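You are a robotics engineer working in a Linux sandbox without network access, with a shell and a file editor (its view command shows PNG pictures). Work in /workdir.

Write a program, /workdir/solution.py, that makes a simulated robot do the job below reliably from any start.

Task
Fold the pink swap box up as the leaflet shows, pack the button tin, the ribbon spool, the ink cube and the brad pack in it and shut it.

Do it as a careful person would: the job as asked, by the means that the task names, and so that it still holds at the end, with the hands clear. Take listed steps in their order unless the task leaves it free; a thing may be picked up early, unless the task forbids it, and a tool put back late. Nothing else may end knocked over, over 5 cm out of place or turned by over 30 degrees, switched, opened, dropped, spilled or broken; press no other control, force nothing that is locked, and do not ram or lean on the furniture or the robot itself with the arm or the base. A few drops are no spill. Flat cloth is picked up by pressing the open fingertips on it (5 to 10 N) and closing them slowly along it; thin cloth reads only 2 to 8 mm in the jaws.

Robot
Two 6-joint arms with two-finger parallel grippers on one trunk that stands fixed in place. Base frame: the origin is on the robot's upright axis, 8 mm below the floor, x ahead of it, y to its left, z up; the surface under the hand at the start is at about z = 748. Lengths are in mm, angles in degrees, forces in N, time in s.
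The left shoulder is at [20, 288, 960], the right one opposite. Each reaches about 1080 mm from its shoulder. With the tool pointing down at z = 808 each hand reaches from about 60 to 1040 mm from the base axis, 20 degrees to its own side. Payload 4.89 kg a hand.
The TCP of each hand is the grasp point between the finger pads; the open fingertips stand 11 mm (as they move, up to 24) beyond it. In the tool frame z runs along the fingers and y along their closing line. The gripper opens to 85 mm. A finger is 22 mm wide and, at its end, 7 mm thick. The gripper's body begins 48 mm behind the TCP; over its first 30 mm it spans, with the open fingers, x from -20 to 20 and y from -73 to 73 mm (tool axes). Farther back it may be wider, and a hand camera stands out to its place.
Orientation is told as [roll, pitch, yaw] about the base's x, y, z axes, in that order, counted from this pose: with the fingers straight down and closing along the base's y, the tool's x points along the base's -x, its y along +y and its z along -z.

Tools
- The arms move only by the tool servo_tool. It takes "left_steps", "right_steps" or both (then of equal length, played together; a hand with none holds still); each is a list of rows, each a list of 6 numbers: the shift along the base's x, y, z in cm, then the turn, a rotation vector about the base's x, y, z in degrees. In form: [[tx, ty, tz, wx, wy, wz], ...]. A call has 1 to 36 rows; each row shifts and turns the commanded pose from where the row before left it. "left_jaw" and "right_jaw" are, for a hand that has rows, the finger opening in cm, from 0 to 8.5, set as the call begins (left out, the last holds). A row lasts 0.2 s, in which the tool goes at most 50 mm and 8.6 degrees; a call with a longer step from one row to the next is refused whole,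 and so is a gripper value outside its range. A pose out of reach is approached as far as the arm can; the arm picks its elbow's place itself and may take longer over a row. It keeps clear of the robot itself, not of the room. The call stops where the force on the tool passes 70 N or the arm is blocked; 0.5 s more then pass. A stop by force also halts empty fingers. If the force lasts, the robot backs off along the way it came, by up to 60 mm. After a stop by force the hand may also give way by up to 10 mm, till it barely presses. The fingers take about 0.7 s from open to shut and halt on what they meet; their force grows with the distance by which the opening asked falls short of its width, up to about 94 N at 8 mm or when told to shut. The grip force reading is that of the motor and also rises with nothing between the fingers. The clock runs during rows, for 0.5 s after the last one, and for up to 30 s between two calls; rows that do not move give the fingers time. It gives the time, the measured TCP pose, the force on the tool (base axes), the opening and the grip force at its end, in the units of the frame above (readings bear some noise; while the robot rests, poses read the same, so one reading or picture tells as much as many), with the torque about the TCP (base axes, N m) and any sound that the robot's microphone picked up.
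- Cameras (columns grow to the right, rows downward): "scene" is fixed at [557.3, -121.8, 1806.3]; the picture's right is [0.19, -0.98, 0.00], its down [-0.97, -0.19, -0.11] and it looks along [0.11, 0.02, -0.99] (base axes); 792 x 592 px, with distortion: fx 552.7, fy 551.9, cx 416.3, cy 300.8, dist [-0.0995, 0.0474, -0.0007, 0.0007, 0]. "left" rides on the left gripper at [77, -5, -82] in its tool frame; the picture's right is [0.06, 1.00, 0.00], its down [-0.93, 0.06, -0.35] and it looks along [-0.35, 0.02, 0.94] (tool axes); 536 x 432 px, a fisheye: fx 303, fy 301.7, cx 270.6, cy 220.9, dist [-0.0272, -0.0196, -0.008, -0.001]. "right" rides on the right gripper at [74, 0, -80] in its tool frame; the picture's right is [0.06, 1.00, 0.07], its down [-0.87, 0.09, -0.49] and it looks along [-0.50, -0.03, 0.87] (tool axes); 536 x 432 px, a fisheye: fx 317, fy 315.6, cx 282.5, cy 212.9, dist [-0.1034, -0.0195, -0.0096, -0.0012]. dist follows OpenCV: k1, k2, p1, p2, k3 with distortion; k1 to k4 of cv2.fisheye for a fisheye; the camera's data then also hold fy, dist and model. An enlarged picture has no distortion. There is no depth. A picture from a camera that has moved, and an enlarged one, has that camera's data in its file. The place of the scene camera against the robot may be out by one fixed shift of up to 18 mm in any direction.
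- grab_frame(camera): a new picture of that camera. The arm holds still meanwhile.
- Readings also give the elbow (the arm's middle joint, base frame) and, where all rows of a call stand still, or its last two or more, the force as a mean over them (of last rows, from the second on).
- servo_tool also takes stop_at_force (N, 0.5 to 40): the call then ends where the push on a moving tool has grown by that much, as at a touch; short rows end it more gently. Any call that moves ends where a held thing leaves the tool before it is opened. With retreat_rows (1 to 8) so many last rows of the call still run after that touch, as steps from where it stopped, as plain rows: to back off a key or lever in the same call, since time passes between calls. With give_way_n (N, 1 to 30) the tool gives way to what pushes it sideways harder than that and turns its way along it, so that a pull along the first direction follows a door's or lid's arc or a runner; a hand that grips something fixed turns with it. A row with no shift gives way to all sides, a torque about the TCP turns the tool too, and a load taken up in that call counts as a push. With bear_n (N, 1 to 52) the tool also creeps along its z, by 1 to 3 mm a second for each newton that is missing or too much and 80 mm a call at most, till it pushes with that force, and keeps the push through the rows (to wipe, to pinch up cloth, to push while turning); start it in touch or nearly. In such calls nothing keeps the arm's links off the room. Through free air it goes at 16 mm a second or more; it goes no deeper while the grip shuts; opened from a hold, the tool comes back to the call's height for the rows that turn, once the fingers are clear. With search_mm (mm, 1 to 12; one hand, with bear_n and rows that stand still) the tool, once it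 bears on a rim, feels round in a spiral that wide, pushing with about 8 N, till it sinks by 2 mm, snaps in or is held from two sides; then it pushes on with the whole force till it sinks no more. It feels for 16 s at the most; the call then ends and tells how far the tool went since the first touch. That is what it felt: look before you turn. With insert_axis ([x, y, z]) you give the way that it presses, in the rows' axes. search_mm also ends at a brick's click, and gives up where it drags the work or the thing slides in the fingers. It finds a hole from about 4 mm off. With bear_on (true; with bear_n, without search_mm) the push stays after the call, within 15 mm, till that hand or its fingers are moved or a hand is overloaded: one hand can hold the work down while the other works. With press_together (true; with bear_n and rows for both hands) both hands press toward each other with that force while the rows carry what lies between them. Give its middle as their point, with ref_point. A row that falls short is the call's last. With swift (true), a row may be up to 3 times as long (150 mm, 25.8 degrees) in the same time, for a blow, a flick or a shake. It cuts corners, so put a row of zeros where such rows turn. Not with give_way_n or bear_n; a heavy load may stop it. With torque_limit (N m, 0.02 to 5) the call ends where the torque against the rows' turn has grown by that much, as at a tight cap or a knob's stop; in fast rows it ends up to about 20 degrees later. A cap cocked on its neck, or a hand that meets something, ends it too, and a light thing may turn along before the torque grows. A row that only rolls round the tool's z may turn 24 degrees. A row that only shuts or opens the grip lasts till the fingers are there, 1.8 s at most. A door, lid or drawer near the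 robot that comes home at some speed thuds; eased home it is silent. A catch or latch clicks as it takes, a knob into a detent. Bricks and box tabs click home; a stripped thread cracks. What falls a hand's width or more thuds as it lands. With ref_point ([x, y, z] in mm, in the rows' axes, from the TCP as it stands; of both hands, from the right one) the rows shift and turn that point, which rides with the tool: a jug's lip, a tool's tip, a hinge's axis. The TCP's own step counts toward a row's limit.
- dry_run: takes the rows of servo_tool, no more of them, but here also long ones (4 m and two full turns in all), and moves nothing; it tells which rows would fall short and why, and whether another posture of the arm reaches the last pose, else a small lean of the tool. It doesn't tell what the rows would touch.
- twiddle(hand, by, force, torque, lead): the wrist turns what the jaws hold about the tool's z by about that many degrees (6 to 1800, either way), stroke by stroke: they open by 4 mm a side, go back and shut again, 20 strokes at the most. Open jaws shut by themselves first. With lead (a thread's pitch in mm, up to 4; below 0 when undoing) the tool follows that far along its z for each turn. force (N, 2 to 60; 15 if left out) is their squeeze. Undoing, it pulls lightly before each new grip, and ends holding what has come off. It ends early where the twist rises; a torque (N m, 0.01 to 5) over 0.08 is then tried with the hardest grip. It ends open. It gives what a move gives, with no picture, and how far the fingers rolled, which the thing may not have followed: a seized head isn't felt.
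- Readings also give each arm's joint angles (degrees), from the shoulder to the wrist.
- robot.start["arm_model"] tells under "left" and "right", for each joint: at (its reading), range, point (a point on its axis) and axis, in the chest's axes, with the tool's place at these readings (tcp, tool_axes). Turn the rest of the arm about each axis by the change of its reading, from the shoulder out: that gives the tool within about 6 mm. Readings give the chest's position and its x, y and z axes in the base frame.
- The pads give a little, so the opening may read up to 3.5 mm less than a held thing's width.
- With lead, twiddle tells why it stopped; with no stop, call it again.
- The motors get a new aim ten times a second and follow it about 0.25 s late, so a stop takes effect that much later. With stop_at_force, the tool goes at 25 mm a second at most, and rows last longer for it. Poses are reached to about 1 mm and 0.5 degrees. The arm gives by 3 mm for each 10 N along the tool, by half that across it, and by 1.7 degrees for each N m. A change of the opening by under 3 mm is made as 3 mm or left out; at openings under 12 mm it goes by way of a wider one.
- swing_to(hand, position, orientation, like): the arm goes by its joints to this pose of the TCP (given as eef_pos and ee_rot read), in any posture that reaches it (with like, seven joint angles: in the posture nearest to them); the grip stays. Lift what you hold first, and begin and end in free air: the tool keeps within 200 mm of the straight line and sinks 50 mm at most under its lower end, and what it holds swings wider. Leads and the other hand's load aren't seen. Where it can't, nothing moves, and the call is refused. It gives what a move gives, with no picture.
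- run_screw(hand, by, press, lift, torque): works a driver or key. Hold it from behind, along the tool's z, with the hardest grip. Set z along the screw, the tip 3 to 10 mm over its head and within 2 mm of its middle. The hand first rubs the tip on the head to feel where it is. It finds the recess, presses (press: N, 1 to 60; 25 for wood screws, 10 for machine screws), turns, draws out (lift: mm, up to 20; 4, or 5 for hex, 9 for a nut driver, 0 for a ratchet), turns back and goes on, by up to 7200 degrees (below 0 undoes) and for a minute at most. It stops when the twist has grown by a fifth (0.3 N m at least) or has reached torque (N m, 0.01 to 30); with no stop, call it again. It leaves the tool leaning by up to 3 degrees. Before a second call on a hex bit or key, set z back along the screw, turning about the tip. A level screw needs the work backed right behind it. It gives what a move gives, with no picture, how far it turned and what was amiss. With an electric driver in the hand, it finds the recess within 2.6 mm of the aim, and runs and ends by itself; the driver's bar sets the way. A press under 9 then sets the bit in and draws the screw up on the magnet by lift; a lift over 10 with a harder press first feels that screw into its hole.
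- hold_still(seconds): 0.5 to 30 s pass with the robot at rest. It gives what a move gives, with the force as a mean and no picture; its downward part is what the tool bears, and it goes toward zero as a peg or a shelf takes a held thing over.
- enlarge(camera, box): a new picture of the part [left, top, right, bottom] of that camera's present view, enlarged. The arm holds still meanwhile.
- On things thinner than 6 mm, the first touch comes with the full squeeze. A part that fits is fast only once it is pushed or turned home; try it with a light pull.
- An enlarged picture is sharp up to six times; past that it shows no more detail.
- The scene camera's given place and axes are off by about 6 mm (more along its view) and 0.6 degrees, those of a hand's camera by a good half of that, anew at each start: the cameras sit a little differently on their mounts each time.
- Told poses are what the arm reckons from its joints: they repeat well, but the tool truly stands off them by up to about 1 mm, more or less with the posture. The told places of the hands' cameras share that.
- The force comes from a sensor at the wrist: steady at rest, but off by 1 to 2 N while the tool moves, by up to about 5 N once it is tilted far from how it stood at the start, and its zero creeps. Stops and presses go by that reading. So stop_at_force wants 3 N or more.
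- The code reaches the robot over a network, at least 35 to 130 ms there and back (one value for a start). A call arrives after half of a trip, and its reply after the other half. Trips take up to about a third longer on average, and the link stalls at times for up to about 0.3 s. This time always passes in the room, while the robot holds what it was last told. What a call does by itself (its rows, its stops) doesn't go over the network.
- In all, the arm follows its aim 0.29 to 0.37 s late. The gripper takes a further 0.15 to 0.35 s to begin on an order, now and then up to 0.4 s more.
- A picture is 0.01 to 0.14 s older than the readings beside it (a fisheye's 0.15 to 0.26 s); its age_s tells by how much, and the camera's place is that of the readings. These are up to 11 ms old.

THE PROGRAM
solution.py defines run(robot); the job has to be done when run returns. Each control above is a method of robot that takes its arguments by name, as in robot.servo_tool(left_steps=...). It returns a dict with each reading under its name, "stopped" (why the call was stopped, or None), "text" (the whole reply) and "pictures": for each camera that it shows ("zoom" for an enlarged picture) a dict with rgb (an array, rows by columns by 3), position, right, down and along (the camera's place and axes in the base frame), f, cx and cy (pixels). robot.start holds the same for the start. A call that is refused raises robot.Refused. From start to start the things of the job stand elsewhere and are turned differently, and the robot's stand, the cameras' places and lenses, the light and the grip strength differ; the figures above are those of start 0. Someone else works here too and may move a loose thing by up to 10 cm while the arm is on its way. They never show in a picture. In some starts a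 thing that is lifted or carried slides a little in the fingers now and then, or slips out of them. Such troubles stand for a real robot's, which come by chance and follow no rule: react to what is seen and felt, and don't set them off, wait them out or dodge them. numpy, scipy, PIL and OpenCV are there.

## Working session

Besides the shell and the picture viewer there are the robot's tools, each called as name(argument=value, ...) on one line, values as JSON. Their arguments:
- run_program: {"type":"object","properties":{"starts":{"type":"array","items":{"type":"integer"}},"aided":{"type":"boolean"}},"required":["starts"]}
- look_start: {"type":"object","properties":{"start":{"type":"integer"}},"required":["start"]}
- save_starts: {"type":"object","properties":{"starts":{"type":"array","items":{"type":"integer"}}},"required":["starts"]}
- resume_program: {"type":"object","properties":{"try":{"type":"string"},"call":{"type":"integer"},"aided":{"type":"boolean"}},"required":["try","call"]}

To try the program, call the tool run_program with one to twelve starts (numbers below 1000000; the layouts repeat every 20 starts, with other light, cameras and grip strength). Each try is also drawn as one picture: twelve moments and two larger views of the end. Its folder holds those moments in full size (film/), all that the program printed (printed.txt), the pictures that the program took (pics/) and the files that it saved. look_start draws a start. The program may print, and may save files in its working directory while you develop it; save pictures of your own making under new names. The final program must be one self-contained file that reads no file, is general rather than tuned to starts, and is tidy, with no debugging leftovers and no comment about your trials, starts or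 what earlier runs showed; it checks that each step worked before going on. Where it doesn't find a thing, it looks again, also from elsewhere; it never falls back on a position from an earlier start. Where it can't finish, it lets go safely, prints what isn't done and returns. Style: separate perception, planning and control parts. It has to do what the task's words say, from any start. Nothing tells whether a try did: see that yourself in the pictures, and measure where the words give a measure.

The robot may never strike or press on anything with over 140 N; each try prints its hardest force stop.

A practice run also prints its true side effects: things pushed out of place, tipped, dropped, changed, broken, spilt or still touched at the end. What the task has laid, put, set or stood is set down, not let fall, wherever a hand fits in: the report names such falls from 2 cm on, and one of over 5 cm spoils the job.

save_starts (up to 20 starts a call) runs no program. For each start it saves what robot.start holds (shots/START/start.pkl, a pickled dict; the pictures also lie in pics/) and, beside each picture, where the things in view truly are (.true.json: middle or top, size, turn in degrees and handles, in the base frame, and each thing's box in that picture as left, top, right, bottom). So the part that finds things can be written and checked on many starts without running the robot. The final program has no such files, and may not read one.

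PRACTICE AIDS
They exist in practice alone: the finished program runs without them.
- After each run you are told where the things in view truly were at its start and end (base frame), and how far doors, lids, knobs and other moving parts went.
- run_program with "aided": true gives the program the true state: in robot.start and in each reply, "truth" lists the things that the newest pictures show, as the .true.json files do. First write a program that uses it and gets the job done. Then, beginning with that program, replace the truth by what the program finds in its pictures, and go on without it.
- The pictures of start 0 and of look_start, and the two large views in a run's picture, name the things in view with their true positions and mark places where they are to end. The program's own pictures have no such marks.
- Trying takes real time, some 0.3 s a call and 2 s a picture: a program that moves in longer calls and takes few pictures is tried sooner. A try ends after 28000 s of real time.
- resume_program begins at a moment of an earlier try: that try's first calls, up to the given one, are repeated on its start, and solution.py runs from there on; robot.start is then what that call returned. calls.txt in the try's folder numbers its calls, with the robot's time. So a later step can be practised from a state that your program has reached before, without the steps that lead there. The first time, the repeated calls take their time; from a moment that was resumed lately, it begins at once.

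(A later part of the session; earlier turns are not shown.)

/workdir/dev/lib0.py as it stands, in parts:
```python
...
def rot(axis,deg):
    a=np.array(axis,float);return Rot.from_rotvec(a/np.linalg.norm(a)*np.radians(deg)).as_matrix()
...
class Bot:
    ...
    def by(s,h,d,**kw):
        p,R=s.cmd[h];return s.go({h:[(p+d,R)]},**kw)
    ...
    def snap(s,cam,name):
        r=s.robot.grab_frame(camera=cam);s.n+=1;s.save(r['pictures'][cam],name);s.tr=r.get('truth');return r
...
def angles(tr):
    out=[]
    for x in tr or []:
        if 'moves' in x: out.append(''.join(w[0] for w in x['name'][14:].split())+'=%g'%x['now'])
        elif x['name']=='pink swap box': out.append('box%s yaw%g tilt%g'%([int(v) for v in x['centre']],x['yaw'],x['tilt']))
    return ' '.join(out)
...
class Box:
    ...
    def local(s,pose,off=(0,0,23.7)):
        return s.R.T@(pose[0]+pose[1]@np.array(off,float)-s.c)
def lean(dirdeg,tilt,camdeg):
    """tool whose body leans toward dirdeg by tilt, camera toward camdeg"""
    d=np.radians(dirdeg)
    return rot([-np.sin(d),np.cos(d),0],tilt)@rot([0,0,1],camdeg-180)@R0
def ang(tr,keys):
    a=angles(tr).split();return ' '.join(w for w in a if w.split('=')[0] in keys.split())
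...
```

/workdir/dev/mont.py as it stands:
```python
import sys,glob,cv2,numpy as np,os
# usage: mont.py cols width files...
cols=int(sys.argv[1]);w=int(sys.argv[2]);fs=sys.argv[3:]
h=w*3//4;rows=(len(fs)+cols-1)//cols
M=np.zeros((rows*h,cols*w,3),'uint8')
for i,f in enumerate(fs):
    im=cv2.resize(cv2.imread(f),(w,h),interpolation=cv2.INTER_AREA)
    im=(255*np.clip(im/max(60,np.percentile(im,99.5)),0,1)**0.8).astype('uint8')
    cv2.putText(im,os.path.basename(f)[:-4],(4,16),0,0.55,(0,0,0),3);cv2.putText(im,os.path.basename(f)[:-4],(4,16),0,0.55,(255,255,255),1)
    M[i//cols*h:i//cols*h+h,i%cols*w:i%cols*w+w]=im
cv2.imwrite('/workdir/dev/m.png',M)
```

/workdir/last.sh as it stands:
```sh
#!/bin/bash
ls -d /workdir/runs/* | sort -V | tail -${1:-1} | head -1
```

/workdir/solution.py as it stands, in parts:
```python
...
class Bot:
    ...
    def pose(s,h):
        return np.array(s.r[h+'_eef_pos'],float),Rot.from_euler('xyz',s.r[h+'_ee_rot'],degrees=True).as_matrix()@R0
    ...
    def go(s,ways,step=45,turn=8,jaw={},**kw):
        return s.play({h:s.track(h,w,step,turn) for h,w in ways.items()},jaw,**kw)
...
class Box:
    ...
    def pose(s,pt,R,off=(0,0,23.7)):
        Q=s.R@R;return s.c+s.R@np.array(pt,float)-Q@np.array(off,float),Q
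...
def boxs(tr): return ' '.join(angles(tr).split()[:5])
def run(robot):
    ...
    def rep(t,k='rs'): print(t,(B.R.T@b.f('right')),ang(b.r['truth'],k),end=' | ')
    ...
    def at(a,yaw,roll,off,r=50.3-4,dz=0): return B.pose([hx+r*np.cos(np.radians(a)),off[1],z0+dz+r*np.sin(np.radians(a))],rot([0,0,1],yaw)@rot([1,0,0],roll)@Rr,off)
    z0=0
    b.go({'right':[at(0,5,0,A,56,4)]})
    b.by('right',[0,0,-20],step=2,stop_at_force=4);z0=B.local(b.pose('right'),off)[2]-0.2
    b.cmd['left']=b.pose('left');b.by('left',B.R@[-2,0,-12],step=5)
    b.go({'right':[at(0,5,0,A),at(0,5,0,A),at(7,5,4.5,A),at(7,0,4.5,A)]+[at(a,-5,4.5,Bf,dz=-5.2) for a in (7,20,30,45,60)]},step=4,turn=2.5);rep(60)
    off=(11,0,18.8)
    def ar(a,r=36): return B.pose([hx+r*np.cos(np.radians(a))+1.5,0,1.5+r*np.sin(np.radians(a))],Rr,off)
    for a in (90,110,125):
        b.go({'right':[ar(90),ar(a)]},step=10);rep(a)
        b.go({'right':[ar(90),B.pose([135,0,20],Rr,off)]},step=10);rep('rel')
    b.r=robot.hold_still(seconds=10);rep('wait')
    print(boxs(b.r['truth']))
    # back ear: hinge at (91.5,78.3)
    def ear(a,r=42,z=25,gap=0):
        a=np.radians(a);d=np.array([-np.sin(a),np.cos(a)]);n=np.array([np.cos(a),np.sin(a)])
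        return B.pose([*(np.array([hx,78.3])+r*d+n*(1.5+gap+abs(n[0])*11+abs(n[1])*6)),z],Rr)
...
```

run_program(starts=[0,20,7], aided=true)

```text
start 0: the program ran to its end; ended at 60 s after 24 calls; force stops 0; side effects: swap is still touched; swap right back ear is still touched; picture: runs/010_start0/film.png
truly, at the start (base frame, mm): pink swap box middle [647.0, 40.0, 749.0], turned -36.0 degrees; button tin middle [781.0, -318.0, 763.0], turned -160.0 degrees; pink swap box inside top [648.0, 41.0, 751.0], turned -36.0 degrees; ribbon spool middle [644.0, -390.0, 763.0], turned 150.0 degrees; ink cube middle [686.0, -268.0, 763.0], turned -159.0 degrees; brad pack middle [728.0, -400.0, 762.0], turned 73.0 degrees; pink swap box left side middle [553.0, 108.0, 749.0], turned to 0.0 degrees (shut 90.0, open 0.0); pink swap box left back ear middle [615.0, 194.0, 749.0], turned to 0.0 degrees (shut 90.0, open 0.0); pink swap box left front ear middle [490.0, 21.0, 749.0], turned to -0.0 degrees (shut 90.0, open 0.0); pink swap box back wall middle [710.0, 126.0, 749.0], turned to -0.0 degrees (shut 90.0, open 0.0); pink swap box front wall middle [585.0, -47.0, 749.0], turned to -0.0 degrees (shut 90.0, open 0.0); pink swap box left lid wing middle [685.0, 274.0, 749.0], turned to 0.0 degrees (shut 90.0, open 0.0); supplies board middle [711.0, -353.0, 750.0], turned 154.0 degrees; pink swap box wall top middle [568.0, -70.0, 749.0], turned to -0.0 degrees (shut 90.0, open 0.0); pink swap box inner wall middle [552.0, -92.0, 749.0], turned to -0.0 degrees (shut 90.0, open 0.0); pink swap box lid middle [770.0, 209.0, 749.0], turned to 0.0 degrees (shut 90.0, open 0.0)
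truly, at the end (base frame, mm): pink swap box middle [647.0, 40.0, 749.0], turned -36.0 degrees; button tin middle [781.0, -318.0, 763.0], turned -160.0 degrees; pink swap box inside top [648.0, 41.0, 751.0], turned -36.0 degrees; ribbon spool middle [644.0, -390.0, 763.0], turned 150.0 degrees; ink cube middle [686.0, -268.0, 763.0], turned -159.0 degrees; brad pack middle [728.0, -400.0, 762.0], turned 73.0 degrees; pink swap box right back ear middle [762.0, 55.0, 786.0], turned to 87.7 degrees (shut 90.0, open 0.0); pink swap box left side middle [553.0, 109.0, 749.0], turned to 0.0 degrees (shut 90.0, open 0.0); pink swap box back wall middle [710.0, 126.0, 749.0], turned to 0.0 degrees (shut 90.0, open 0.0); pink swap box right side middle [733.0, -23.0, 769.0], turned to 53.9 degrees (shut 90.0, open 0.0); pink swap box left back ear middle [616.0, 194.0, 749.0], turned to 0.0 degrees (shut 90.0, open 0.0); pink swap box left front ear middle [490.0, 22.0, 749.0], turned to -0.0 degrees (shut 90.0, open 0.0); pink swap box front wall middle [584.0, -46.0, 749.0], turned to 0.0 degrees (shut 90.0, open 0.0); pink swap box lid middle [770.0, 208.0, 749.0], turned to -0.0 degrees (shut 90.0, open 0.0); pink swap box right lid wing middle [858.0, 148.0, 749.0], turned to 0.0 degrees (shut 90.0, open 0.0); pink swap box wall top middle [568.0, -69.0, 749.0], turned to -0.0 degrees (shut 90.0, open 0.0)
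truly, parts that move: pink swap box left side turns from 90 (shut) to 0 (open) degrees: 0 at the start, 0 to 0 on the way, 0 at the end; pink swap box left back ear turns from 90 (shut) to 0 (open) degrees: 0 at the start, 0 to 0 on the way, 0 at the end; pink swap box left front ear turns from 90 (shut) to 0 (open) degrees: -0 at the start, -0 to -0 on the way, -0 at the end; pink swap box back wall turns from 90 (shut) to 0 (open) degrees: -0 at the start, -0 to -0 on the way, 0 at the end; pink swap box front wall turns from 90 (shut) to 0 (open) degrees: -0 at the start, -0 to -0 on the way, 0 at the end; pink swap box left lid wing turns from 90 (shut) to 0 (open) degrees: 0 at the start, 0 to 0 on the way, 0 at the end; pink swap box wall top turns from 90 (shut) to 0 (open) degrees: -0 at the start, -0 to -0 on the way, -0 at the end; pink swap box inner wall turns from 90 (shut) to 0 (open) degrees: -0 at the start, -0 to -0 on the way, -0 at the end

start 20: the program ran to its end; ended at 62 s after 24 calls; force stops 0; side effects: swap is still touched; swap right back ear is still touched; picture: runs/010_start20/film.png
truly, at the start (base frame, mm): pink swap box middle [647.0, 40.0, 749.0], turned -36.0 degrees; button tin middle [781.0, -318.0, 763.0], turned -160.0 degrees; pink swap box inside top [648.0, 41.0, 751.0], turned -36.0 degrees; ribbon spool middle [644.0, -390.0, 763.0], turned 150.0 degrees; ink cube middle [686.0, -268.0, 763.0], turned -159.0 degrees; brad pack middle [728.0, -400.0, 762.0], turned 73.0 degrees; pink swap box left side middle [553.0, 108.0, 749.0], turned to 0.0 degrees (shut 90.0, open 0.0); pink swap box left front ear middle [490.0, 21.0, 749.0], turned to -0.0 degrees (shut 90.0, open 0.0); pink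 swap box left back ear middle [615.0, 194.0, 749.0], turned to 0.0 degrees (shut 90.0, open 0.0); pink swap box front wall middle [585.0, -47.0, 749.0], turned to -0.0 degrees (shut 90.0, open 0.0); pink swap box back wall middle [710.0, 126.0, 749.0], turned to -0.0 degrees (shut 90.0, open 0.0); pink swap box wall top middle [568.0, -70.0, 749.0], turned to -0.0 degrees (shut 90.0, open 0.0); pink swap box inner wall middle [552.0, -92.0, 749.0], turned to -0.0 degrees (shut 90.0, open 0.0); supplies board middle [711.0, -353.0, 750.0], turned 154.0 degrees; pink swap box left lid wing middle [685.0, 274.0, 749.0], turned to 0.0 degrees (shut 90.0, open 0.0); pink swap box right side middle [742.0, -28.0, 749.0], turned to 0.0 degrees (shut 90.0, open 0.0)
truly, at the end (base frame, mm): pink swap box middle [647.0, 40.0, 749.0], turned -36.0 degrees; button tin middle [781.0, -318.0, 763.0], turned -160.0 degrees; pink swap box inside top [648.0, 42.0, 751.0], turned -36.0 degrees; ribbon spool middle [644.0, -390.0, 763.0], turned 150.0 degrees; ink cube middle [686.0, -268.0, 763.0], turned -159.0 degrees; brad pack middle [728.0, -400.0, 762.0], turned 73.0 degrees; pink swap box right back ear middle [761.0, 56.0, 786.0], turned to 86.9 degrees (shut 90.0, open 0.0); pink swap box left side middle [553.0, 109.0, 749.0], turned to 0.0 degrees (shut 90.0, open 0.0); pink swap box back wall middle [710.0, 126.0, 749.0], turned to 0.0 degrees (shut 90.0, open 0.0); pink swap box right side middle [733.0, -22.0, 770.0], turned to 54.6 degrees (shut 90.0, open 0.0); pink swap box left back ear middle [616.0, 195.0, 749.0], turned to 0.0 degrees (shut 90.0, open 0.0); pink swap box left front ear middle [490.0, 22.0, 749.0], turned to -0.0 degrees (shut 90.0, open 0.0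); pink swap box front wall middle [584.0, -46.0, 749.0], turned to 0.0 degrees (shut 90.0, open 0.0); pink swap box lid middle [770.0, 208.0, 749.0], turned to -0.0 degrees (shut 90.0, open 0.0); pink swap box right lid wing middle [858.0, 148.0, 749.0], turned to -0.0 degrees (shut 90.0, open 0.0); pink swap box wall top middle [568.0, -69.0, 749.0], turned to -0.0 degrees (shut 90.0, open 0.0)
truly, parts that move: pink swap box left side turns from 90 (shut) to 0 (open) degrees: 0 at the start, 0 to 0 on the way, 0 at the end; pink swap box left front ear turns from 90 (shut) to 0 (open) degrees: -0 at the start, -0 to -0 on the way, -0 at the end; pink swap box left back ear turns from 90 (shut) to 0 (open) degrees: 0 at the start, 0 to 0 on the way, 0 at the end; pink swap box front wall turns from 90 (shut) to 0 (open) degrees: -0 at the start, -0 to -0 on the way, 0 at the end; pink swap box back wall turns from 90 (shut) to 0 (open) degrees: -0 at the start, -0 to -0 on the way, 0 at the end; pink swap box wall top turns from 90 (shut) to 0 (open) degrees: -0 at the start, -0 to -0 on the way, -0 at the end; pink swap box inner wall turns from 90 (shut) to 0 (open) degrees: -0 at the start, -0 to -0 on the way, -0 at the end; pink swap box left lid wing turns from 90 (shut) to 0 (open) degrees: 0 at the start, 0 to 0 on the way, 0 at the end

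start 7: the program ran to its end; ended at 61 s after 24 calls; force stops 0; side effects: swap is still touched; swap right back ear is still touched; picture: runs/010_start7/film.png
truly, at the start (base frame, mm): pink swap box middle [679.0, -21.0, 731.0], turned -33.0 degrees; button tin middle [634.0, -370.0, 745.0], turned -161.0 degrees; pink swap box inside top [680.0, -19.0, 733.0], turned -33.0 degrees; ribbon spool middle [752.0, -381.0, 745.0], turned -21.0 degrees; ink cube middle [744.0, -321.0, 745.0], turned -60.0 degrees; brad pack middle [690.0, -459.0, 745.0], turned -147.0 degrees; pink swap box left side middle [582.0, 43.0, 731.0], turned to 0.0 degrees (shut 90.0, open 0.0); pink swap box front wall middle [621.0, -110.0, 731.0], turned to -0.0 degrees (shut 90.0, open 0.0); pink swap box back wall middle [738.0, 69.0, 731.0], turned to -0.0 degrees (shut 90.0, open 0.0); pink swap box left front ear middle [523.0, -47.0, 731.0], turned to -0.0 degrees (shut 90.0, open 0.0); pink swap box left back ear middle [640.0, 132.0, 731.0], turned to 0.0 degrees (shut 90.0, open 0.0); pink swap box wall top middle [605.0, -134.0, 731.0], turned to -0.0 degrees (shut 90.0, open 0.0); pink swap box right side middle [777.0, -85.0, 731.0], turned to 0.0 degrees (shut 90.0, open 0.0); pink swap box inner wall middle [590.0, -157.0, 731.0], turned to -0.0 degrees (shut 90.0, open 0.0); pink swap box right front ear middle [718.0, -174.0, 731.0], turned to -0.0 degrees (shut 90.0, open 0.0); pink swap box right back ear middle [835.0, 4.0, 731.0], turned to 0.0 degrees (shut 90.0, open 0.0)
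truly, at the end (base frame, mm): pink swap box middle [679.0, -21.0, 731.0], turned -34.0 degrees; button tin middle [634.0, -370.0, 745.0], turned -161.0 degrees; pink swap box inside top [680.0, -19.0, 733.0], turned -34.0 degrees; ribbon spool middle [752.0, -381.0, 745.0], turned -21.0 degrees; ink cube middle [744.0, -321.0, 745.0], turned -60.0 degrees; brad pack middle [690.0, -459.0, 745.0], turned -147.0 degrees; pink swap box right back ear middle [793.0, -1.0, 768.0], turned to 87.6 degrees (shut 90.0, open 0.0); pink swap box left side middle [582.0, 44.0, 732.0], turned to 0.2 degrees (shut 90.0, open 0.0); pink swap box back wall middle [738.0, 68.0, 732.0], turned to 0.0 degrees (shut 90.0, open 0.0); pink swap box right side middle [768.0, -80.0, 752.0], turned to 53.6 degrees (shut 90.0, open 0.0); pink swap box left back ear middle [641.0, 132.0, 732.0], turned to 0.0 degrees (shut 90.0, open 0.0); pink swap box left front ear middle [522.0, -46.0, 732.0], turned to 0.0 degrees (shut 90.0, open 0.0); pink swap box front wall middle [620.0, -110.0, 732.0], turned to 0.0 degrees (shut 90.0, open 0.0); pink swap box lid middle [795.0, 153.0, 732.0], turned to -0.0 degrees (shut 90.0, open 0.0); pink swap box right lid wing middle [885.0, 96.0, 732.0], turned to 0.0 degrees (shut 90.0, open 0.0); pink swap box wall top middle [604.0, -133.0, 732.0], turned to -0.0 degrees (shut 90.0, open 0.0)
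truly, parts that move: pink swap box left side turns from 90 (shut) to 0 (open) degrees: 0 at the start, 0 to 0.2 on the way, 0.2 at the end; pink swap box front wall turns from 90 (shut) to 0 (open) degrees: -0 at the start, -0 to -0 on the way, 0 at the end; pink swap box back wall turns from 90 (shut) to 0 (open) degrees: -0 at the start, -0 to -0 on the way, 0 at the end; pink swap box left front ear turns from 90 (shut) to 0 (open) degrees: -0 at the start, -0 to -0 on the way, 0 at the end; pink swap box left back ear turns from 90 (shut) to 0 (open) degrees: 0 at the start, 0 to 0 on the way, 0 at the end; pink swap box wall top turns from 90 (shut) to 0 (open) degrees: -0 at the start, -0 to -0 on the way, -0 at the end; pink swap box right side turns from 90 (shut) to 0 (open) degrees: 0 at the start, 0 to 120.4 on the way, 53.6 at the end; pink swap box inner wall turns from 90 (shut) to 0 (open) degrees: -0 at the start, -0 to -0 on the way, -0 at the end
```

```bash
cd /workdir; for i in 3 2 1; do sed 's/  */ /g' $(./last.sh $i)/printed.txt; done
```

```text
60 [ 7.4 -0.7 3.8] rs=58.3 | 90 [ 3.7 -0.2 1.2] rs=87 | rel [ 0.1 -0. -0.2] rs=42.7 | 110 [ 4.8 -0.1 0.2] rs=105.1 | rel [ 0.3 -0. 0.5] rs=51.6 | 125 [4.8 0.2 0.4] rs=121.1 | rel [-0.1 -0.3 -0.1] rs=60 | wait [-0.2 -0. 0. ] rs=60 | box[647, 40, 749] yaw-36 tilt0
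30 [ 1.8 -0.1 -0.1] rbe=34.7 rs=84.3 | rel [-0.1 0.2 0.4] rbe=15.4 rs=61.9 | 60 [0.9 0. 0.1] rbe=69.1 rs=79.5 | rel [-0.2 0.3 0.2] rbe=42.4 rs=61.1 | 90 [0.2 0.5 0.4] rbe=98.2 rs=66.1 | rel [-0.2 -0. 0.6] rbe=63 rs=55.7 | 110 [0.1 0.7 0.1] rbe=110.8 rs=57.8 | rel [-0.9 0.4 1.5] rbe=72.7 rs=54.6 | 130 [-0. 0.6 -0.2] rbe=124.2 rs=54.2 | rel [ 0. -0.2 0.1] rbe=87.7 rs=53.9 | box[647, 40, 749] yaw-36 tilt0
 
60 [ 7. -1. 3.] rs=55.2 | 90 [ 3.8 -0.9 1.5] rs=85.9 | rel [-0.4 -0.1 0. ] rs=41.9 | 110 [ 4.6 -1.2 0.3] rs=103.8 | rel [-0.1 -0.1 0.2] rs=51.1 | 125 [4.9 0.1 0.9] rs=120.4 | rel [-0.1 0. 0.1] rs=59.6 | wait [ 0.1 -0.2 0. ] rs=59.6 | box[679, -21, 731] yaw-34 tilt0
30 [1.3 1.1 0.2] rbe=36 rs=83.4 | rel [ 0.2 0.5 -0.3] rbe=15.7 rs=60.8 | 60 [0.7 0.7 0.5] rbe=69.4 rs=76.2 | rel [0.2 0.4 0. ] rbe=41.8 rs=60.4 | 90 [0.5 0.8 0.1] rbe=98.8 rs=64.9 | rel [-0.4 0. 0.2] rbe=63.3 rs=52.2 | 110 [ 0.7 0.9 -0.1] rbe=110.9 rs=60.3 | rel [-0.3 0.1 1.7] rbe=73 rs=53.6 | 130 [-0.4 0.3 0.6] rbe=124.4 rs=53.6 | rel [ 0.2 -0.5 0.4] rbe=87.6 rs=53.6 | box[679, -21, 731] yaw-34 tilt0
 
60 [ 7.5 -1.7 3.4] rs=57.9 | 90 [ 2.8 -0.5 1.4] rs=87.9 | rel [-0. -0.1 0.3] rs=43.5 | 110 [ 5.1 0.8 -1.2] rs=106 | rel [-0.4 0.2 -0.2] rs=51.9 | 125 [ 5.1 -2.4 0.4] rs=121.1 | rel [ 0.6 0.3 -0.1] rs=60.5 | wait [-0. -0.1 -0.1] rs=60.5 | box[647, 40, 749] yaw-36 tilt0
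30 [ 0.9 0.3 -0.1] rbe=34.9 rs=84 | rel [-0.4 -0. -0.3] rbe=15.5 rs=61.6 | 60 [0.7 0.2 0. ] rbe=68.8 rs=76.7 | rel [ 0.1 -0.2 0. ] rbe=41 rs=61.5 | 90 [0.6 0.5 0.1] rbe=96.7 rs=65.1 | rel [0.1 0.3 0.5] rbe=61.7 rs=56.1 | 110 [ 0.4 0.4 -0.2] rbe=109.9 rs=58.8 | rel [-0.3 0. 0.3] rbe=72.8 rs=55.4 | 130 [ 0.2 0.3 -0.6] rbe=122.8 rs=54.8 | rel [ 0.6 -0.2 -0.3] rbe=87 rs=54.6 | box[647, 40, 749] yaw-36 tilt0
 
```

```bash
cd /workdir && python3 - <<'E'
s=open('solution.py').read()
i=s.index("    for a in (90,110,125):")
s=s[:i]+'''    def rel(): b.go({'right':[ar(90),B.pose([135,0,20],Rr,off)]},step=10);rep('rel');print()
    for k in range(3):
        b.go({'right':[ar(90)]},step=10);rep(90);rel()
    b.go({'right':[ar(90)]},step=10);rep(90)
    for k in range(2):
        b.r=robot.hold_still(seconds=15);rep('wait')
    rel()
    for a in (130,140,150,160,170,178):
        b.go({'right':[ar(90)]+[ar(x) for x in range(100,a,10)]+[ar(a)]},step=10);rep(a)
        f=np.linalg.norm(b.f('right'))
        b.go({'right':[ar(x) for x in range(a,90,-10)]},step=10)
        rel()
        if f>15: break
    print(boxs(b.r['truth']))
    print(' '*3000)
'''
open('solution.py','w').write(s)
E
```

```text
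(no output)
```

run_program(starts=[0], aided=true)

```text
start 0: the program ran to its end; ended at 85 s after 28 calls; force stops 0; side effects: swap is still touched; picture: runs/011_start0/film.png
truly, at the start (base frame, mm): pink swap box middle [647.0, 40.0, 749.0], turned -36.0 degrees; button tin middle [781.0, -318.0, 763.0], turned -160.0 degrees; pink swap box inside top [648.0, 41.0, 751.0], turned -36.0 degrees; ribbon spool middle [644.0, -390.0, 763.0], turned 150.0 degrees; ink cube middle [686.0, -268.0, 763.0], turned -159.0 degrees; brad pack middle [728.0, -400.0, 762.0], turned 73.0 degrees; pink swap box left side middle [553.0, 108.0, 749.0], turned to 0.0 degrees (shut 90.0, open 0.0); pink swap box left back ear middle [615.0, 194.0, 749.0], turned to 0.0 degrees (shut 90.0, open 0.0); pink swap box left front ear middle [490.0, 21.0, 749.0], turned to -0.0 degrees (shut 90.0, open 0.0); pink swap box back wall middle [710.0, 126.0, 749.0], turned to -0.0 degrees (shut 90.0, open 0.0); pink swap box front wall middle [585.0, -47.0, 749.0], turned to -0.0 degrees (shut 90.0, open 0.0); pink swap box left lid wing middle [685.0, 274.0, 749.0], turned to 0.0 degrees (shut 90.0, open 0.0); supplies board middle [711.0, -353.0, 750.0], turned 154.0 degrees; pink swap box wall top middle [568.0, -70.0, 749.0], turned to -0.0 degrees (shut 90.0, open 0.0); pink swap box inner wall middle [552.0, -92.0, 749.0], turned to -0.0 degrees (shut 90.0, open 0.0); pink swap box lid middle [770.0, 209.0, 749.0], turned to 0.0 degrees (shut 90.0, open 0.0)
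truly, at the end (base frame, mm): pink swap box middle [647.0, 40.0, 749.0], turned -36.0 degrees; button tin middle [781.0, -318.0, 763.0], turned -160.0 degrees; pink swap box inside top [648.0, 42.0, 751.0], turned -36.0 degrees; ribbon spool middle [644.0, -390.0, 763.0], turned 150.0 degrees; ink cube middle [686.0, -268.0, 763.0], turned -159.0 degrees; brad pack middle [728.0, -400.0, 762.0], turned 73.0 degrees; pink swap box right side middle [725.0, -16.0, 774.0], turned to 79.1 degrees (shut 90.0, open 0.0); pink swap box left side middle [553.0, 109.0, 749.0], turned to 0.0 degrees (shut 90.0, open 0.0); pink swap box right back ear middle [790.0, 67.0, 773.0], turned to -7.4 degrees (shut 90.0, open 0.0); pink swap box right front ear middle [665.0, -105.0, 773.0], turned to -7.4 degrees (shut 90.0, open 0.0); pink swap box left back ear middle [616.0, 195.0, 749.0], turned to 0.0 degrees (shut 90.0, open 0.0); pink swap box left front ear middle [490.0, 22.0, 749.0], turned to -0.0 degrees (shut 90.0, open 0.0); pink swap box front wall middle [584.0, -46.0, 749.0], turned to 0.0 degrees (shut 90.0, open 0.0); pink swap box back wall middle [710.0, 127.0, 749.0], turned to 0.0 degrees (shut 90.0, open 0.0); pink swap box wall top middle [568.0, -69.0, 749.0], turned to -0.0 degrees (shut 90.0, open 0.0); pink swap box inner wall middle [551.0, -92.0, 749.0], turned to -0.0 degrees (shut 90.0, open 0.0)
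truly, parts that move: pink swap box left side turns from 90 (shut) to 0 (open) degrees: 0 at the start, 0 to 0 on the way, 0 at the end; pink swap box left back ear turns from 90 (shut) to 0 (open) degrees: 0 at the start, 0 to 0 on the way, 0 at the end; pink swap box left front ear turns from 90 (shut) to 0 (open) degrees: -0 at the start, -0 to -0 on the way, -0 at the end; pink swap box back wall turns from 90 (shut) to 0 (open) degrees: -0 at the start, -0 to -0 on the way, 0 at the end; pink swap box front wall turns from 90 (shut) to 0 (open) degrees: -0 at the start, -0 to -0 on the way, 0 at the end; pink swap box left lid wing turns from 90 (shut) to 0 (open) degrees: 0 at the start, 0 to 0 on the way, 0 at the end; pink swap box wall top turns from 90 (shut) to 0 (open) degrees: -0 at the start, -0 to -0 on the way, -0 at the end; pink swap box inner wall turns from 90 (shut) to 0 (open) degrees: -0 at the start, -0 to -0 on the way, -0 at the end
```

```bash
cd /workdir; for i in 1; do sed 's/  */ /g' $(./last.sh $i)/printed.txt; done
```

```text
60 [ 7.2 -1.6 3.2] rs=58.5 | 90 [ 3.9 -0. 1.4] rs=87 | rel [0. 0. 0.4] rs=42.4 | 
90 [ 3.4 0.1 -1.5] rs=87.8 | rel [-0.2 -0. -0.2] rs=44.8 | 
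90 [ 2.9 0. -1.8] rs=88.5 | rel [ 0.1 0.2 -0.2] rs=46.5 | 
90 [ 3.2 0.1 -1.5] rs=88.7 | wait [ 3.1 -0.2 -0.9] rs=88.9 | wait [ 2.7 0.1 -1.3] rs=88.9 | rel [-0.1 -0.3 0. ] rs=51.4 | 
130 [4.5 0.9 1.8] rs=126.4 | rel [-0.1 -0.2 0.4] rs=63.8 | 
140 [ 3.4 -1.4 4. ] rs=134.5 | rel [-0.3 -0.6 -0.3] rs=69.6 | 
150 [ 6.3 -0.7 9.2] rs=139.3 | rel [ 0.5 -0.1 0.2] rs=74.8 | 
160 [ 6.6 -1.9 17.1] rs=143.2 | rel [ 0.2 -0.1 0. ] rs=79.1 | 
box[647, 40, 749] yaw-36 tilt0
 
```

```bash
cd /workdir && cat > dev/ops0.py <<'E'
import time,copy
Z0=747.7
def turned(B,phi):
    F=copy.copy(B);F.R=B.R@rot([0,0,1],phi);return F
OTHER={'left':'right','right':'left'}
def side(b,B,h,phi,dwell):
    F=turned(B,phi);o=OTHER[h];cam=180-phi;sg=1 if phi==0 else -1;key='rs' if phi==0 else 'ls'
    L=lean(180,20,cam);Rr=lean(0,0,cam);off=(11*sg,0,18.8)
    def rep(t,k=key): print(t,(F.R.T@b.f(h)),ang(b.r['truth'],k),end=' | ')
    b.go({k:[(b.cmd[k][0]*[1,1,0]+[0,0,Z0+110],b.cmd[k][1])] for k in OTHER})
    b.go({o:[F.pose([-30,0,90],L),F.pose([-30,0,12],L)],h:[F.pose([150,0,90],Rr,off),F.pose([150,0,10],Rr,off)]},jaw={o:0,h:60})
    b.by(o,[0,0,-20],step=3,stop_at_force=4)
    hx=91.8
    A=(11*sg,33.5*sg,18.8);Bf=(11*sg,-33.5*sg,18.8)
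    def at(a,yaw,roll,off,r=50.3-4,dz=0): return F.pose([hx+r*np.cos(np.radians(a)),off[1]*sg,z0+dz+r*np.sin(np.radians(a))],rot([0,0,1],yaw)@rot([1,0,0],roll)@Rr,off)
    z0=0
    b.go({h:[at(0,5,0,A,56,4)]})
    b.by(h,[0,0,-20],step=2,stop_at_force=4);z0=F.local(b.pose(h),A)[2]-0.2
    b.cmd[o]=b.pose(o);b.by(o,F.R@[-2,0,-12],step=5)
    b.go({h:[at(0,5,0,A),at(0,5,0,A),at(7,5,4.5,A),at(7,0,4.5,A)]+[at(a,-5,4.5,Bf,dz=-5.2) for a in (7,20,30,45,60)]},step=4,turn=2.5);rep(60)
    def ar(a,r=36): return F.pose([hx+r*np.cos(np.radians(a))+1.5,0,1.5+r*np.sin(np.radians(a))],Rr,off)
    for d in dwell:
        b.go({h:[ar(x) for x in (90,105,120,135,144)]},step=15);rep('in')
        if d: t=time.time();b.r=b.robot.hold_still(seconds=d);b.n+=1;rep('%d real %.1f'%(d,time.time()-t))
        b.go({h:[ar(x) for x in (135,120,105,90)]+[F.pose([125,0,30],Rr,off)]},step=20);rep('rel');print()
    return F,Rr
def ears(b,F,Rr,h,dwell,keys):
  hx=91.5
  def rep(t): print(t,(F.R.T@b.f(h)),ang(b.r['truth'],keys),end=' | ')
  for s,dw in zip((1,-1),dwell):
    def ear(a,r=40,z=22,gap=0):
        a=np.radians(a);d=np.array([-np.sin(a),np.cos(a)]);n=np.array([np.cos(a),np.sin(a)])
        return F.pose([*(np.array([hx,78.3])+r*d+n*(1.5+gap+max(abs(n[0])*11+abs(n[1])*6,abs(n[0])*7+abs(n[1])*12)))*[1,s],z],Rr)
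    b.by(h,[0,0,50],jaw={h:0})
    b.go({h:[ear(-30,z=70),ear(-30),ear(0)]+[ear(x) for x in range(0,61,15)]})
    for d in dw:
        b.go({h:[ear(x) for x in range(60,136,15)]});rep('in')
        if d: b.r=b.robot.hold_still(seconds=d);b.n+=1;rep(d)
        b.go({h:[ear(x) for x in range(135,29,-15)]});rep('rel');print()
E
cat dev/lib0.py dev/ops0.py - > solution.py <<'E'
def run(robot):
    t=time.time()
    b=Bot(robot);B=Box(robot.start['truth'],Z0,True)
    F,Rr=side(b,B,'right',0,(0,10,20,30,30,30))
    ears(b,F,Rr,'right',((0,10,20),(30,)),'rs rbe rfe')
    B=Box(b.r['truth'],Z0)
    F,Rr=side(b,B,'left',180,(30,))
    ears(b,F,Rr,'left',((10,),(0,)),'ls lbe lfe')
    b.by('left',[0,0,60])
    print(angles(b.r['truth']),b.n,time.time()-t)
    b.snap('right','a')
    print(' '*3000)
E
```

```text
(no output)
```

run_program(starts=[0], aided=true)

```text
start 0: the program ran to its end; ended at 328 s after 60 calls; force stops 0; side effects: swap is still touched; picture: runs/012_start0/film.png
truly, at the start (base frame, mm): pink swap box middle [647.0, 40.0, 749.0], turned -36.0 degrees; button tin middle [781.0, -318.0, 763.0], turned -160.0 degrees; pink swap box inside top [648.0, 41.0, 751.0], turned -36.0 degrees; ribbon spool middle [644.0, -390.0, 763.0], turned 150.0 degrees; ink cube middle [686.0, -268.0, 763.0], turned -159.0 degrees; brad pack middle [728.0, -400.0, 762.0], turned 73.0 degrees; pink swap box left side middle [553.0, 108.0, 749.0], turned to 0.0 degrees (shut 90.0, open 0.0); pink swap box left back ear middle [615.0, 194.0, 749.0], turned to 0.0 degrees (shut 90.0, open 0.0); pink swap box left front ear middle [490.0, 21.0, 749.0], turned to -0.0 degrees (shut 90.0, open 0.0); pink swap box back wall middle [710.0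, 126.0, 749.0], turned to -0.0 degrees (shut 90.0, open 0.0); pink swap box front wall middle [585.0, -47.0, 749.0], turned to -0.0 degrees (shut 90.0, open 0.0); pink swap box left lid wing middle [685.0, 274.0, 749.0], turned to 0.0 degrees (shut 90.0, open 0.0); supplies board middle [711.0, -353.0, 750.0], turned 154.0 degrees; pink swap box wall top middle [568.0, -70.0, 749.0], turned to -0.0 degrees (shut 90.0, open 0.0); pink swap box inner wall middle [552.0, -92.0, 749.0], turned to -0.0 degrees (shut 90.0, open 0.0); pink swap box lid middle [770.0, 209.0, 749.0], turned to 0.0 degrees (shut 90.0, open 0.0)
truly, at the end (base frame, mm): pink swap box middle [651.0, 40.0, 749.0], turned -36.0 degrees; button tin middle [781.0, -318.0, 763.0], turned -160.0 degrees; pink swap box inside top [652.0, 41.0, 751.0], turned -36.0 degrees; ribbon spool middle [644.0, -390.0, 763.0], turned 150.0 degrees; ink cube middle [686.0, -268.0, 763.0], turned -159.0 degrees; brad pack middle [728.0, -400.0, 762.0], turned 73.0 degrees; pink swap box right side middle [728.0, -17.0, 774.0], turned to 80.1 degrees (shut 90.0, open 0.0); pink swap box left back ear middle [646.0, 153.0, 779.0], turned to 69.4 degrees (shut 90.0, open 0.0); pink swap box right front ear middle [656.0, -67.0, 779.0], turned to 79.3 degrees (shut 90.0, open 0.0); pink swap box right back ear middle [756.0, 67.0, 778.0], turned to 77.6 degrees (shut 90.0, open 0.0); pink swap box back wall middle [714.0, 126.0, 749.0], turned to 0.0 degrees (shut 90.0, open 0.0); pink swap box front wall middle [588.0, -46.0, 749.0], turned to 0.0 degrees (shut 90.0, open 0.0); pink swap box left side middle [573.0, 97.0, 774.0], turned to 77.6 degrees (shut 90.0, open 0.0); pink swap box left front ear middle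 [546.0, 13.0, 780.0], turned to 78.0 degrees (shut 90.0, open 0.0); pink swap box left lid wing middle [690.0, 273.0, 749.0], turned to 0.0 degrees (shut 90.0, open 0.0); pink swap box wall top middle [571.0, -69.0, 749.0], turned to -0.0 degrees (shut 90.0, open 0.0)
truly, parts that move: pink swap box left side turns from 90 (shut) to 0 (open) degrees: 0 at the start, 0 to 136.3 on the way, 77.6 at the end; pink swap box left back ear turns from 90 (shut) to 0 (open) degrees: 0 at the start, -3.7 to 136.7 on the way, 69.4 at the end; pink swap box left front ear turns from 90 (shut) to 0 (open) degrees: -0 at the start, -3.7 to 132.2 on the way, 78 at the end; pink swap box back wall turns from 90 (shut) to 0 (open) degrees: -0 at the start, -0 to -0 on the way, 0 at the end; pink swap box front wall turns from 90 (shut) to 0 (open) degrees: -0 at the start, -0 to -0 on the way, 0 at the end; pink swap box left lid wing turns from 90 (shut) to 0 (open) degrees: 0 at the start, 0 to 0 on the way, 0 at the end; pink swap box wall top turns from 90 (shut) to 0 (open) degrees: -0 at the start, -0 to -0 on the way, -0 at the end; pink swap box inner wall turns from 90 (shut) to 0 (open) degrees: -0 at the start, -0 to -0 on the way, -0 at the end
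```

```bash
cd /workdir; for i in 1; do sed 's/  */ /g' $(./last.sh $i)/printed.txt; done
```

```text
60 [7.5 0.1 4.1] rs=59.2 | in [ 4.7 -0.7 8.3] rs=136.8 | rel [ 0.2 -0.3 0. ] rs=69.3 | 
in [ 6. -0.5 6.6] rs=137.2 | 10 real 14.4 [ 5. -0.2 6. ] rs=138.4 | rel [0.2 0.1 0.1] rs=82.1 | 
in [ 4.6 -1.5 7. ] rs=137.5 | 20 real 26.6 [ 3.9 -1.4 6.6] rs=138.6 | rel [ 0.4 -0.5 0.5] rs=82.6 | 
in [ 6.9 -1.7 6. ] rs=137.6 | 30 real 40.4 [ 5.2 -0.6 5.3] rs=138.7 | rel [-0.6 0.5 0.1] rs=82.7 | 
in [ 4.9 -2.1 7.6] rs=137.8 | 30 real 38.9 [ 4.9 -0. 5.6] rs=139 | rel [-0.2 -0. 0.6] rs=82.8 | 
in [ 4.7 -1.8 7.4] rs=137.5 | 30 real 43.9 [ 3.9 -1.5 6.5] rs=138.6 | rel [ 0.2 -0.7 0.1] rs=82.8 | 
in [0.1 0.6 0.6] rbe=133.3 rs=83.4 | rel [ 0. -0.2 0.1] rbe=67.8 rs=79.6 | 
in [-0.1 0.5 0.4] rbe=132.1 rs=78.7 | 10 [-0.3 0.4 0.3] rbe=131.9 rs=78.6 | rel [ 0. -0.4 0.3] rbe=77.6 rs=77.6 | 
in [-0.3 0.2 -0.4] rbe=131.1 rs=77 | 20 [ 0.1 -0.1 0.1] rbe=130.8 rs=77 | rel [ 0.1 -0.4 -0.3] rbe=77.6 rs=76.6 | 
in [-0.3 -1.5 0.3] rfe=133.6 rs=84 rbe=77.6 | 30 [ 0.1 -0.8 0.1] rfe=133.3 rs=83 rbe=77.6 | rel [-0.1 0.1 -0.1] rfe=79.3 rs=80.1 rbe=77.6 | 
60 [10.4 -1.4 6.7] ls=53.3 | in [4.2 0.1 6.6] ls=135.6 | 30 real 42.8 [2.6 0.7 5.6] ls=136.3 | rel [-0.4 0.5 0. ] ls=81.1 | 
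in [-0.1 1.4 0. ] lfe=132.2 ls=82.2 lbe=-1.1 | 10 [-0.3 1.3 0.1] lfe=131.8 ls=81.7 lbe=-1.1 | rel [-0.2 0.5 0.1] lfe=78 ls=78.9 lbe=-1.1 | 
in [-0.5 -0.2 0.1] lbe=136.7 ls=81.5 lfe=78 | rel [-0.2 0.6 0.2] lbe=69.4 ls=77.6 lfe=78 | 
box[651, 40, 749] yaw-36 tilt0 rs=80.1 lbe=69.4 rfe=79.3 rbe=77.6 bw=0 fw=0 ls=77.6 lfe=78 llw=0 wt=-0 59 480.8105492591858
 
```

```bash
cd /workdir && cat >> dev/ops0.py <<'E'
def tipl(g): return float(np.interp(g,[0,20,40,60,75,85],[23.7,23.9,22.2,18.8,14.8,11]))
def up(b,z): b.go({k:[(b.cmd[k][0]*[1,1,0]+[0,0,Z0+z],b.cmd[k][1])] for k in OTHER})
def lift(b,F,h,cam,hx,R,hold,L,keys,angs=((20,10),(30,20),(45,35),(60,45))):
    o=OTHER[h];sg=1 if cam==180 else -1;Rr=lean(0,0,cam)
    A=(11*sg,33.5*sg,18.8);Bf=(11*sg,-33.5*sg,18.8)
    def rep(t): print(t,(F.R.T@b.f(h)),ang(b.r['truth'],keys),end=' | ')
    def at(a,yaw,roll,off,r=R-4,dz=0,tilt=0): return F.pose([hx+r*np.cos(np.radians(a)),off[1]*sg+vo,z0+dz+r*np.sin(np.radians(a))],rot([0,0,1],yaw)@rot([1,0,0],roll)@lean(0,tilt,cam),off)
    z0=0;vo=12 if R<200 else 0
    b.go({o:[F.pose([*hold,90],L),F.pose([*hold,12],L)],h:[at(0,5,0,A,R+6,90),at(0,5,0,A,R+6,5)]},jaw={o:0,h:60})
    b.by(o,[0,0,-20],step=3,stop_at_force=4)
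    b.by(h,[0,0,-20],step=2,stop_at_force=4);z0=F.local(b.pose(h),A)[2]-0.2
    b.cmd[o]=b.pose(o);b.by(o,F.R@[-2,0,-12],step=5)
    a0=np.degrees(8/R)
    b.go({h:[at(0,5,0,A)]},step=4);rep(0)
    b.go({h:[at(a0,5,6,A)]},step=4,turn=2.5);rep('A')
    b.go({h:[at(a0,0,6,A),at(a0,-5,6,Bf,dz=-7,r=R-6)]},step=4,turn=2.5);rep('B')
    for a,t in angs:
        b.go({h:[at(a,-5,6,Bf,dz=-7,tilt=t,r=R-8)]},step=8,turn=4);rep(a)
def front(b,B,h):
    F=turned(B,-90);keys='fw wt iw rs ls rfe lfe';o=OTHER[h]
    def rep(t): print(t,(F.R.T@b.f(h)),ang(b.r['truth'],keys),b.r[h+'_opening'],b.r[h+'_grasp_force'])
    lift(b,F,h,0,81.5,106.5,(-50,0),lean(180,25,270),'fw wt iw')
    off=(-11,0,18.8)
    b.go({h:[F.pose([98,0,62],lean(0,35,0),off),F.pose([83,0,42],lean(0,20,0),off)]},step=10);rep('up')
    b.snap(o,'f1')
    b.go({h:[F.pose([160,0,60],lean(0,20,0),off)]});rep('rel')
    def two(x,z,g,t): return F.pose([x,0,z],lean(0,t,270),(0,g/2*np.sign(-(lean(0,0,270)@[0,1,0])[0]),tipl(g)))
    b.go({h:[two(175,60,45,20)]},jaw={h:45})
    print('call',b.n)
    b.go({h:[two(135,70,45,20),two(89,88,45,20)]},step=15);rep('top')
    b.go({h:[two(70,86,45,20),two(52,75,45,20)]},step=10);rep('45')
    b.go({h:[two(43,63,45,20),two(41,53,45,20)]},step=10);rep('flat');b.snap(o,'f2')
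    b.go({h:[two(40,38,45,10)]},step=8);rep('down')
    for g,z in ((37,28),(29,22),(21,18),(14,16),(9,16)):
        b.go({h:[two(83.5-g,z,g,0)]*2},jaw={h:g},step=8);rep(g)
    b.snap(o,'f3')
    b.go({h:[two(83.5-g,z,g,0)]*2},jaw={h:25});rep('open')
    b.by(h,[0,0,70]);rep('clear');b.snap(o,'f4');b.snap(h,'f5')
E
cat dev/lib0.py dev/ops0.py - > solution.py <<'E'
def run(robot):
    t=time.time()
    b=Bot(robot);B=Box(robot.start['truth'],Z0,True)
    F,Rr=side(b,B,'right',0,(6,))
    ears(b,F,Rr,'right',((6,),(6,)),'rs rbe rfe')
    B=Box(b.r['truth'],Z0)
    F,Rr=side(b,B,'left',180,(6,))
    ears(b,F,Rr,'left',((6,),(6,)),'ls lbe lfe')
    up(b,110);B=Box(b.r['truth'],Z0)
    print('\nFRONT',angles(b.r['truth']),b.n,time.time()-t)
    front(b,B,'right')
    print(angles(b.r['truth']),b.n,time.time()-t)
    print(' '*3000)
E
```

```text
(no output)
```

run_program(starts=[0], aided=true)

```text
start 0: the program ran to its end; ended at 153 s after 71 calls; force stops 1, the hardest at 72 N; side effects: swap is still touched; swap inner is still touched; picture: runs/013_start0/film.png
truly, at the start (base frame, mm): pink swap box middle [647.0, 40.0, 749.0], turned -36.0 degrees; button tin middle [781.0, -318.0, 763.0], turned -160.0 degrees; pink swap box inside top [648.0, 41.0, 751.0], turned -36.0 degrees; ribbon spool middle [644.0, -390.0, 763.0], turned 150.0 degrees; ink cube middle [686.0, -268.0, 763.0], turned -159.0 degrees; brad pack middle [728.0, -400.0, 762.0], turned 73.0 degrees; pink swap box left side middle [553.0, 108.0, 749.0], turned to 0.0 degrees (shut 90.0, open 0.0); pink swap box left back ear middle [615.0, 194.0, 749.0], turned to 0.0 degrees (shut 90.0, open 0.0); pink swap box left front ear middle [490.0, 21.0, 749.0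], turned to -0.0 degrees (shut 90.0, open 0.0); pink swap box back wall middle [710.0, 126.0, 749.0], turned to -0.0 degrees (shut 90.0, open 0.0); pink swap box front wall middle [585.0, -47.0, 749.0], turned to -0.0 degrees (shut 90.0, open 0.0); pink swap box left lid wing middle [685.0, 274.0, 749.0], turned to 0.0 degrees (shut 90.0, open 0.0); supplies board middle [711.0, -353.0, 750.0], turned 154.0 degrees; pink swap box wall top middle [568.0, -70.0, 749.0], turned to -0.0 degrees (shut 90.0, open 0.0); pink swap box inner wall middle [552.0, -92.0, 749.0], turned to -0.0 degrees (shut 90.0, open 0.0); pink swap box lid middle [770.0, 209.0, 749.0], turned to 0.0 degrees (shut 90.0, open 0.0)
truly, at the end (base frame, mm): pink swap box middle [659.0, 48.0, 766.0], turned -36.0 degrees; button tin middle [781.0, -318.0, 763.0], turned -160.0 degrees; pink swap box inside top [660.0, 49.0, 767.0], turned -36.0 degrees; ribbon spool middle [644.0, -390.0, 763.0], turned 150.0 degrees; ink cube middle [686.0, -268.0, 763.0], turned -159.0 degrees; brad pack middle [728.0, -400.0, 762.0], turned 73.0 degrees; pink swap box inner wall middle [606.0, -25.0, 859.0], turned to -45.6 degrees (shut 90.0, open 0.0); pink swap box wall top middle [616.0, -12.0, 837.0], turned to -1.0 degrees (shut 90.0, open 0.0); pink swap box front wall middle [614.0, -14.0, 809.0], turned to 84.1 degrees (shut 90.0, open 0.0); pink swap box back wall middle [721.0, 132.0, 749.0], turned to 12.3 degrees (shut 90.0, open 0.0); pink swap box left back ear middle [649.0, 165.0, 782.0], turned to 79.1 degrees (shut 90.0, open 0.0); pink swap box right back ear middle [775.0, 75.0, 782.0], turned to 76.3 degrees (shut 90.0, open 0.0); pink swap box left front ear middle [557.0, 37.0, 817.0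], turned to 89.9 degrees (shut 90.0, open 0.0); pink swap box right front ear middle [680.0, -53.0, 817.0], turned to 90.4 degrees (shut 90.0, open 0.0); pink swap box left side middle [579.0, 112.0, 788.0], turned to 64.1 degrees (shut 90.0, open 0.0); pink swap box right side middle [745.0, -9.0, 789.0], turned to 64.8 degrees (shut 90.0, open 0.0)
truly, parts that move: pink swap box left side turns from 90 (shut) to 0 (open) degrees: 0 at the start, 0 to 136.5 on the way, 64.1 at the end; pink swap box left back ear turns from 90 (shut) to 0 (open) degrees: 0 at the start, -4.1 to 135.9 on the way, 79.1 at the end; pink swap box left front ear turns from 90 (shut) to 0 (open) degrees: -0 at the start, -4.1 to 158.9 on the way, 89.9 at the end; pink swap box back wall turns from 90 (shut) to 0 (open) degrees: -0 at the start, -0 to 12.3 on the way, 12.3 at the end; pink swap box front wall turns from 90 (shut) to 0 (open) degrees: -0 at the start, -0 to 120.2 on the way, 84.1 at the end; pink swap box left lid wing turns from 90 (shut) to 0 (open) degrees: 0 at the start, 0 to 0 on the way, 0 at the end; pink swap box wall top turns from 90 (shut) to 0 (open) degrees: -0 at the start, -8.6 to 11.4 on the way, -1 at the end; pink swap box inner wall turns from 90 (shut) to 0 (open) degrees: -0 at the start, -90.1 to 10.3 on the way, -45.6 at the end
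```

```bash
cd /workdir; cd $(./last.sh); sed -n '/FRONT/,$p' printed.txt | sed 's/  */ /g'; python3 /workdir/dev/mont.py 3 536 f?.jpg
```

```text
FRONT box[650, 39, 749] yaw-36 tilt0 lbe=79.4 rs=78.1 rfe=77.8 rbe=76.5 bw=-0 llw=0 ls=77.5 lfe=77.2 fw=0 l=0 41 174.30314326286316
0 [8.1 0.4 1.3] iw=0 wt=-0 fw=0 | A [ 6.4 0.7 -0.6] iw=1.1 wt=1.4 fw=2.6 | B [3.6 1.8 0.2] iw=1.1 wt=1.5 fw=2.4 | 20 [5.4 0. 0.1] iw=8 wt=8.8 fw=10.2 | 30 [ 1.6 -0.5 -1.1] iw=10.3 wt=11.4 fw=17.1 | 45 [ 1.1 -0.5 -0.5] iw=9.4 wt=10.5 fw=31.8 | 60 [ 1.8 -0.6 0.7] iw=7.4 wt=8.5 fw=49.2 | up [2.9 0.6 2. ] wt=0.7 iw=1.3 fw=83.5 lfe=87.5 rfe=87.6 rs=75.6 ls=74.8 60.5 0.8
rel [-0.4 0.6 0.5] iw=1.4 wt=1.4 fw=38.8 rs=75.6 ls=74.8 lfe=77.2 rfe=77.8 60.5 0.0
call 56
top [2. 2.1 3.2] iw=3.6 wt=4.3 fw=68.9 lfe=82.5 rfe=82.8 rs=75.1 ls=74.3 46.8 0.3
45 [ 2.6 -0.8 5.8] iw=5 wt=6.3 fw=80.2 lfe=86.4 rfe=86.5 rs=75.1 ls=74.3 47.5 2.5
flat [ 3.6 -2.2 34.3] iw=-4 wt=-2.3 fw=93.6 lfe=102.9 rfe=103.6 rs=75.1 ls=74.2 49.2 13.3
down [ 1.3 -3.4 45.3] iw=0.9 wt=2.2 fw=94.8 lfe=107.5 rfe=108.5 rs=74.9 ls=74.2 49.7 18.5
37 [-1. -4.8 56.6] iw=-1.6 wt=3.8 fw=97.2 lfe=119.3 rfe=122.7 rs=73.9 ls=72.5 42.5 20.5
 >> ['stops so far: 1, the hardest at 72 N', 'stopped in row 2 (right hand): the force on the tool passed its limit at 72 N (the readings are from after the stop); the commanded pose is now the measured one']
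29 [4.9 0.5 2.8] iw=-12.5 wt=-8.6 fw=100.1 lfe=125.2 rfe=125.3 ls=67.8 rs=67.8 36.0 46.8
 >> ['stops so far: 1, the hardest at 72 N']
21 [ 9.2 -6.7 48.1] iw=-78.4 wt=7.9 fw=112.8 lfe=156.7 rfe=156.8 ls=60.4 rs=60.4 37.9 62.4
 >> ['stops so far: 1, the hardest at 72 N']
14 [-1.8 -3.7 26.8] iw=-90.1 wt=-2.7 fw=120.2 lfe=158.9 rfe=160.1 ls=50.2 rs=50.2 39.1 65.3
 >> ['stops so far: 1, the hardest at 72 N']
9 [-5.1 -1.6 22.4] iw=-90.1 wt=-6.3 fw=120.1 lfe=156.2 rfe=156.4 ls=48.4 rs=48.5 39.6 65.3
 >> ['stops so far: 1, the hardest at 72 N']
open [-5.1 -2.7 21.6] iw=-72.1 wt=-5.4 fw=116.2 lfe=145.1 rfe=145.3 ls=48 rs=48.1 39.1 60.9
 >> ['stops so far: 1, the hardest at 72 N']
clear [ 1.2 3.1 -5.5] iw=-45.7 wt=-1 fw=84.1 lfe=90.1 rfe=90.6 ls=64.1 rs=64.8 39.6 60.0
box[659, 48, 766] yaw-36 tilt12 iw=-45.7 wt=-1 fw=84.1 bw=12.2 lbe=79.1 rbe=76.3 lfe=90.1 rfe=90.6 ls=64.1 rs=64.8 71 248.34455704689026
 
```

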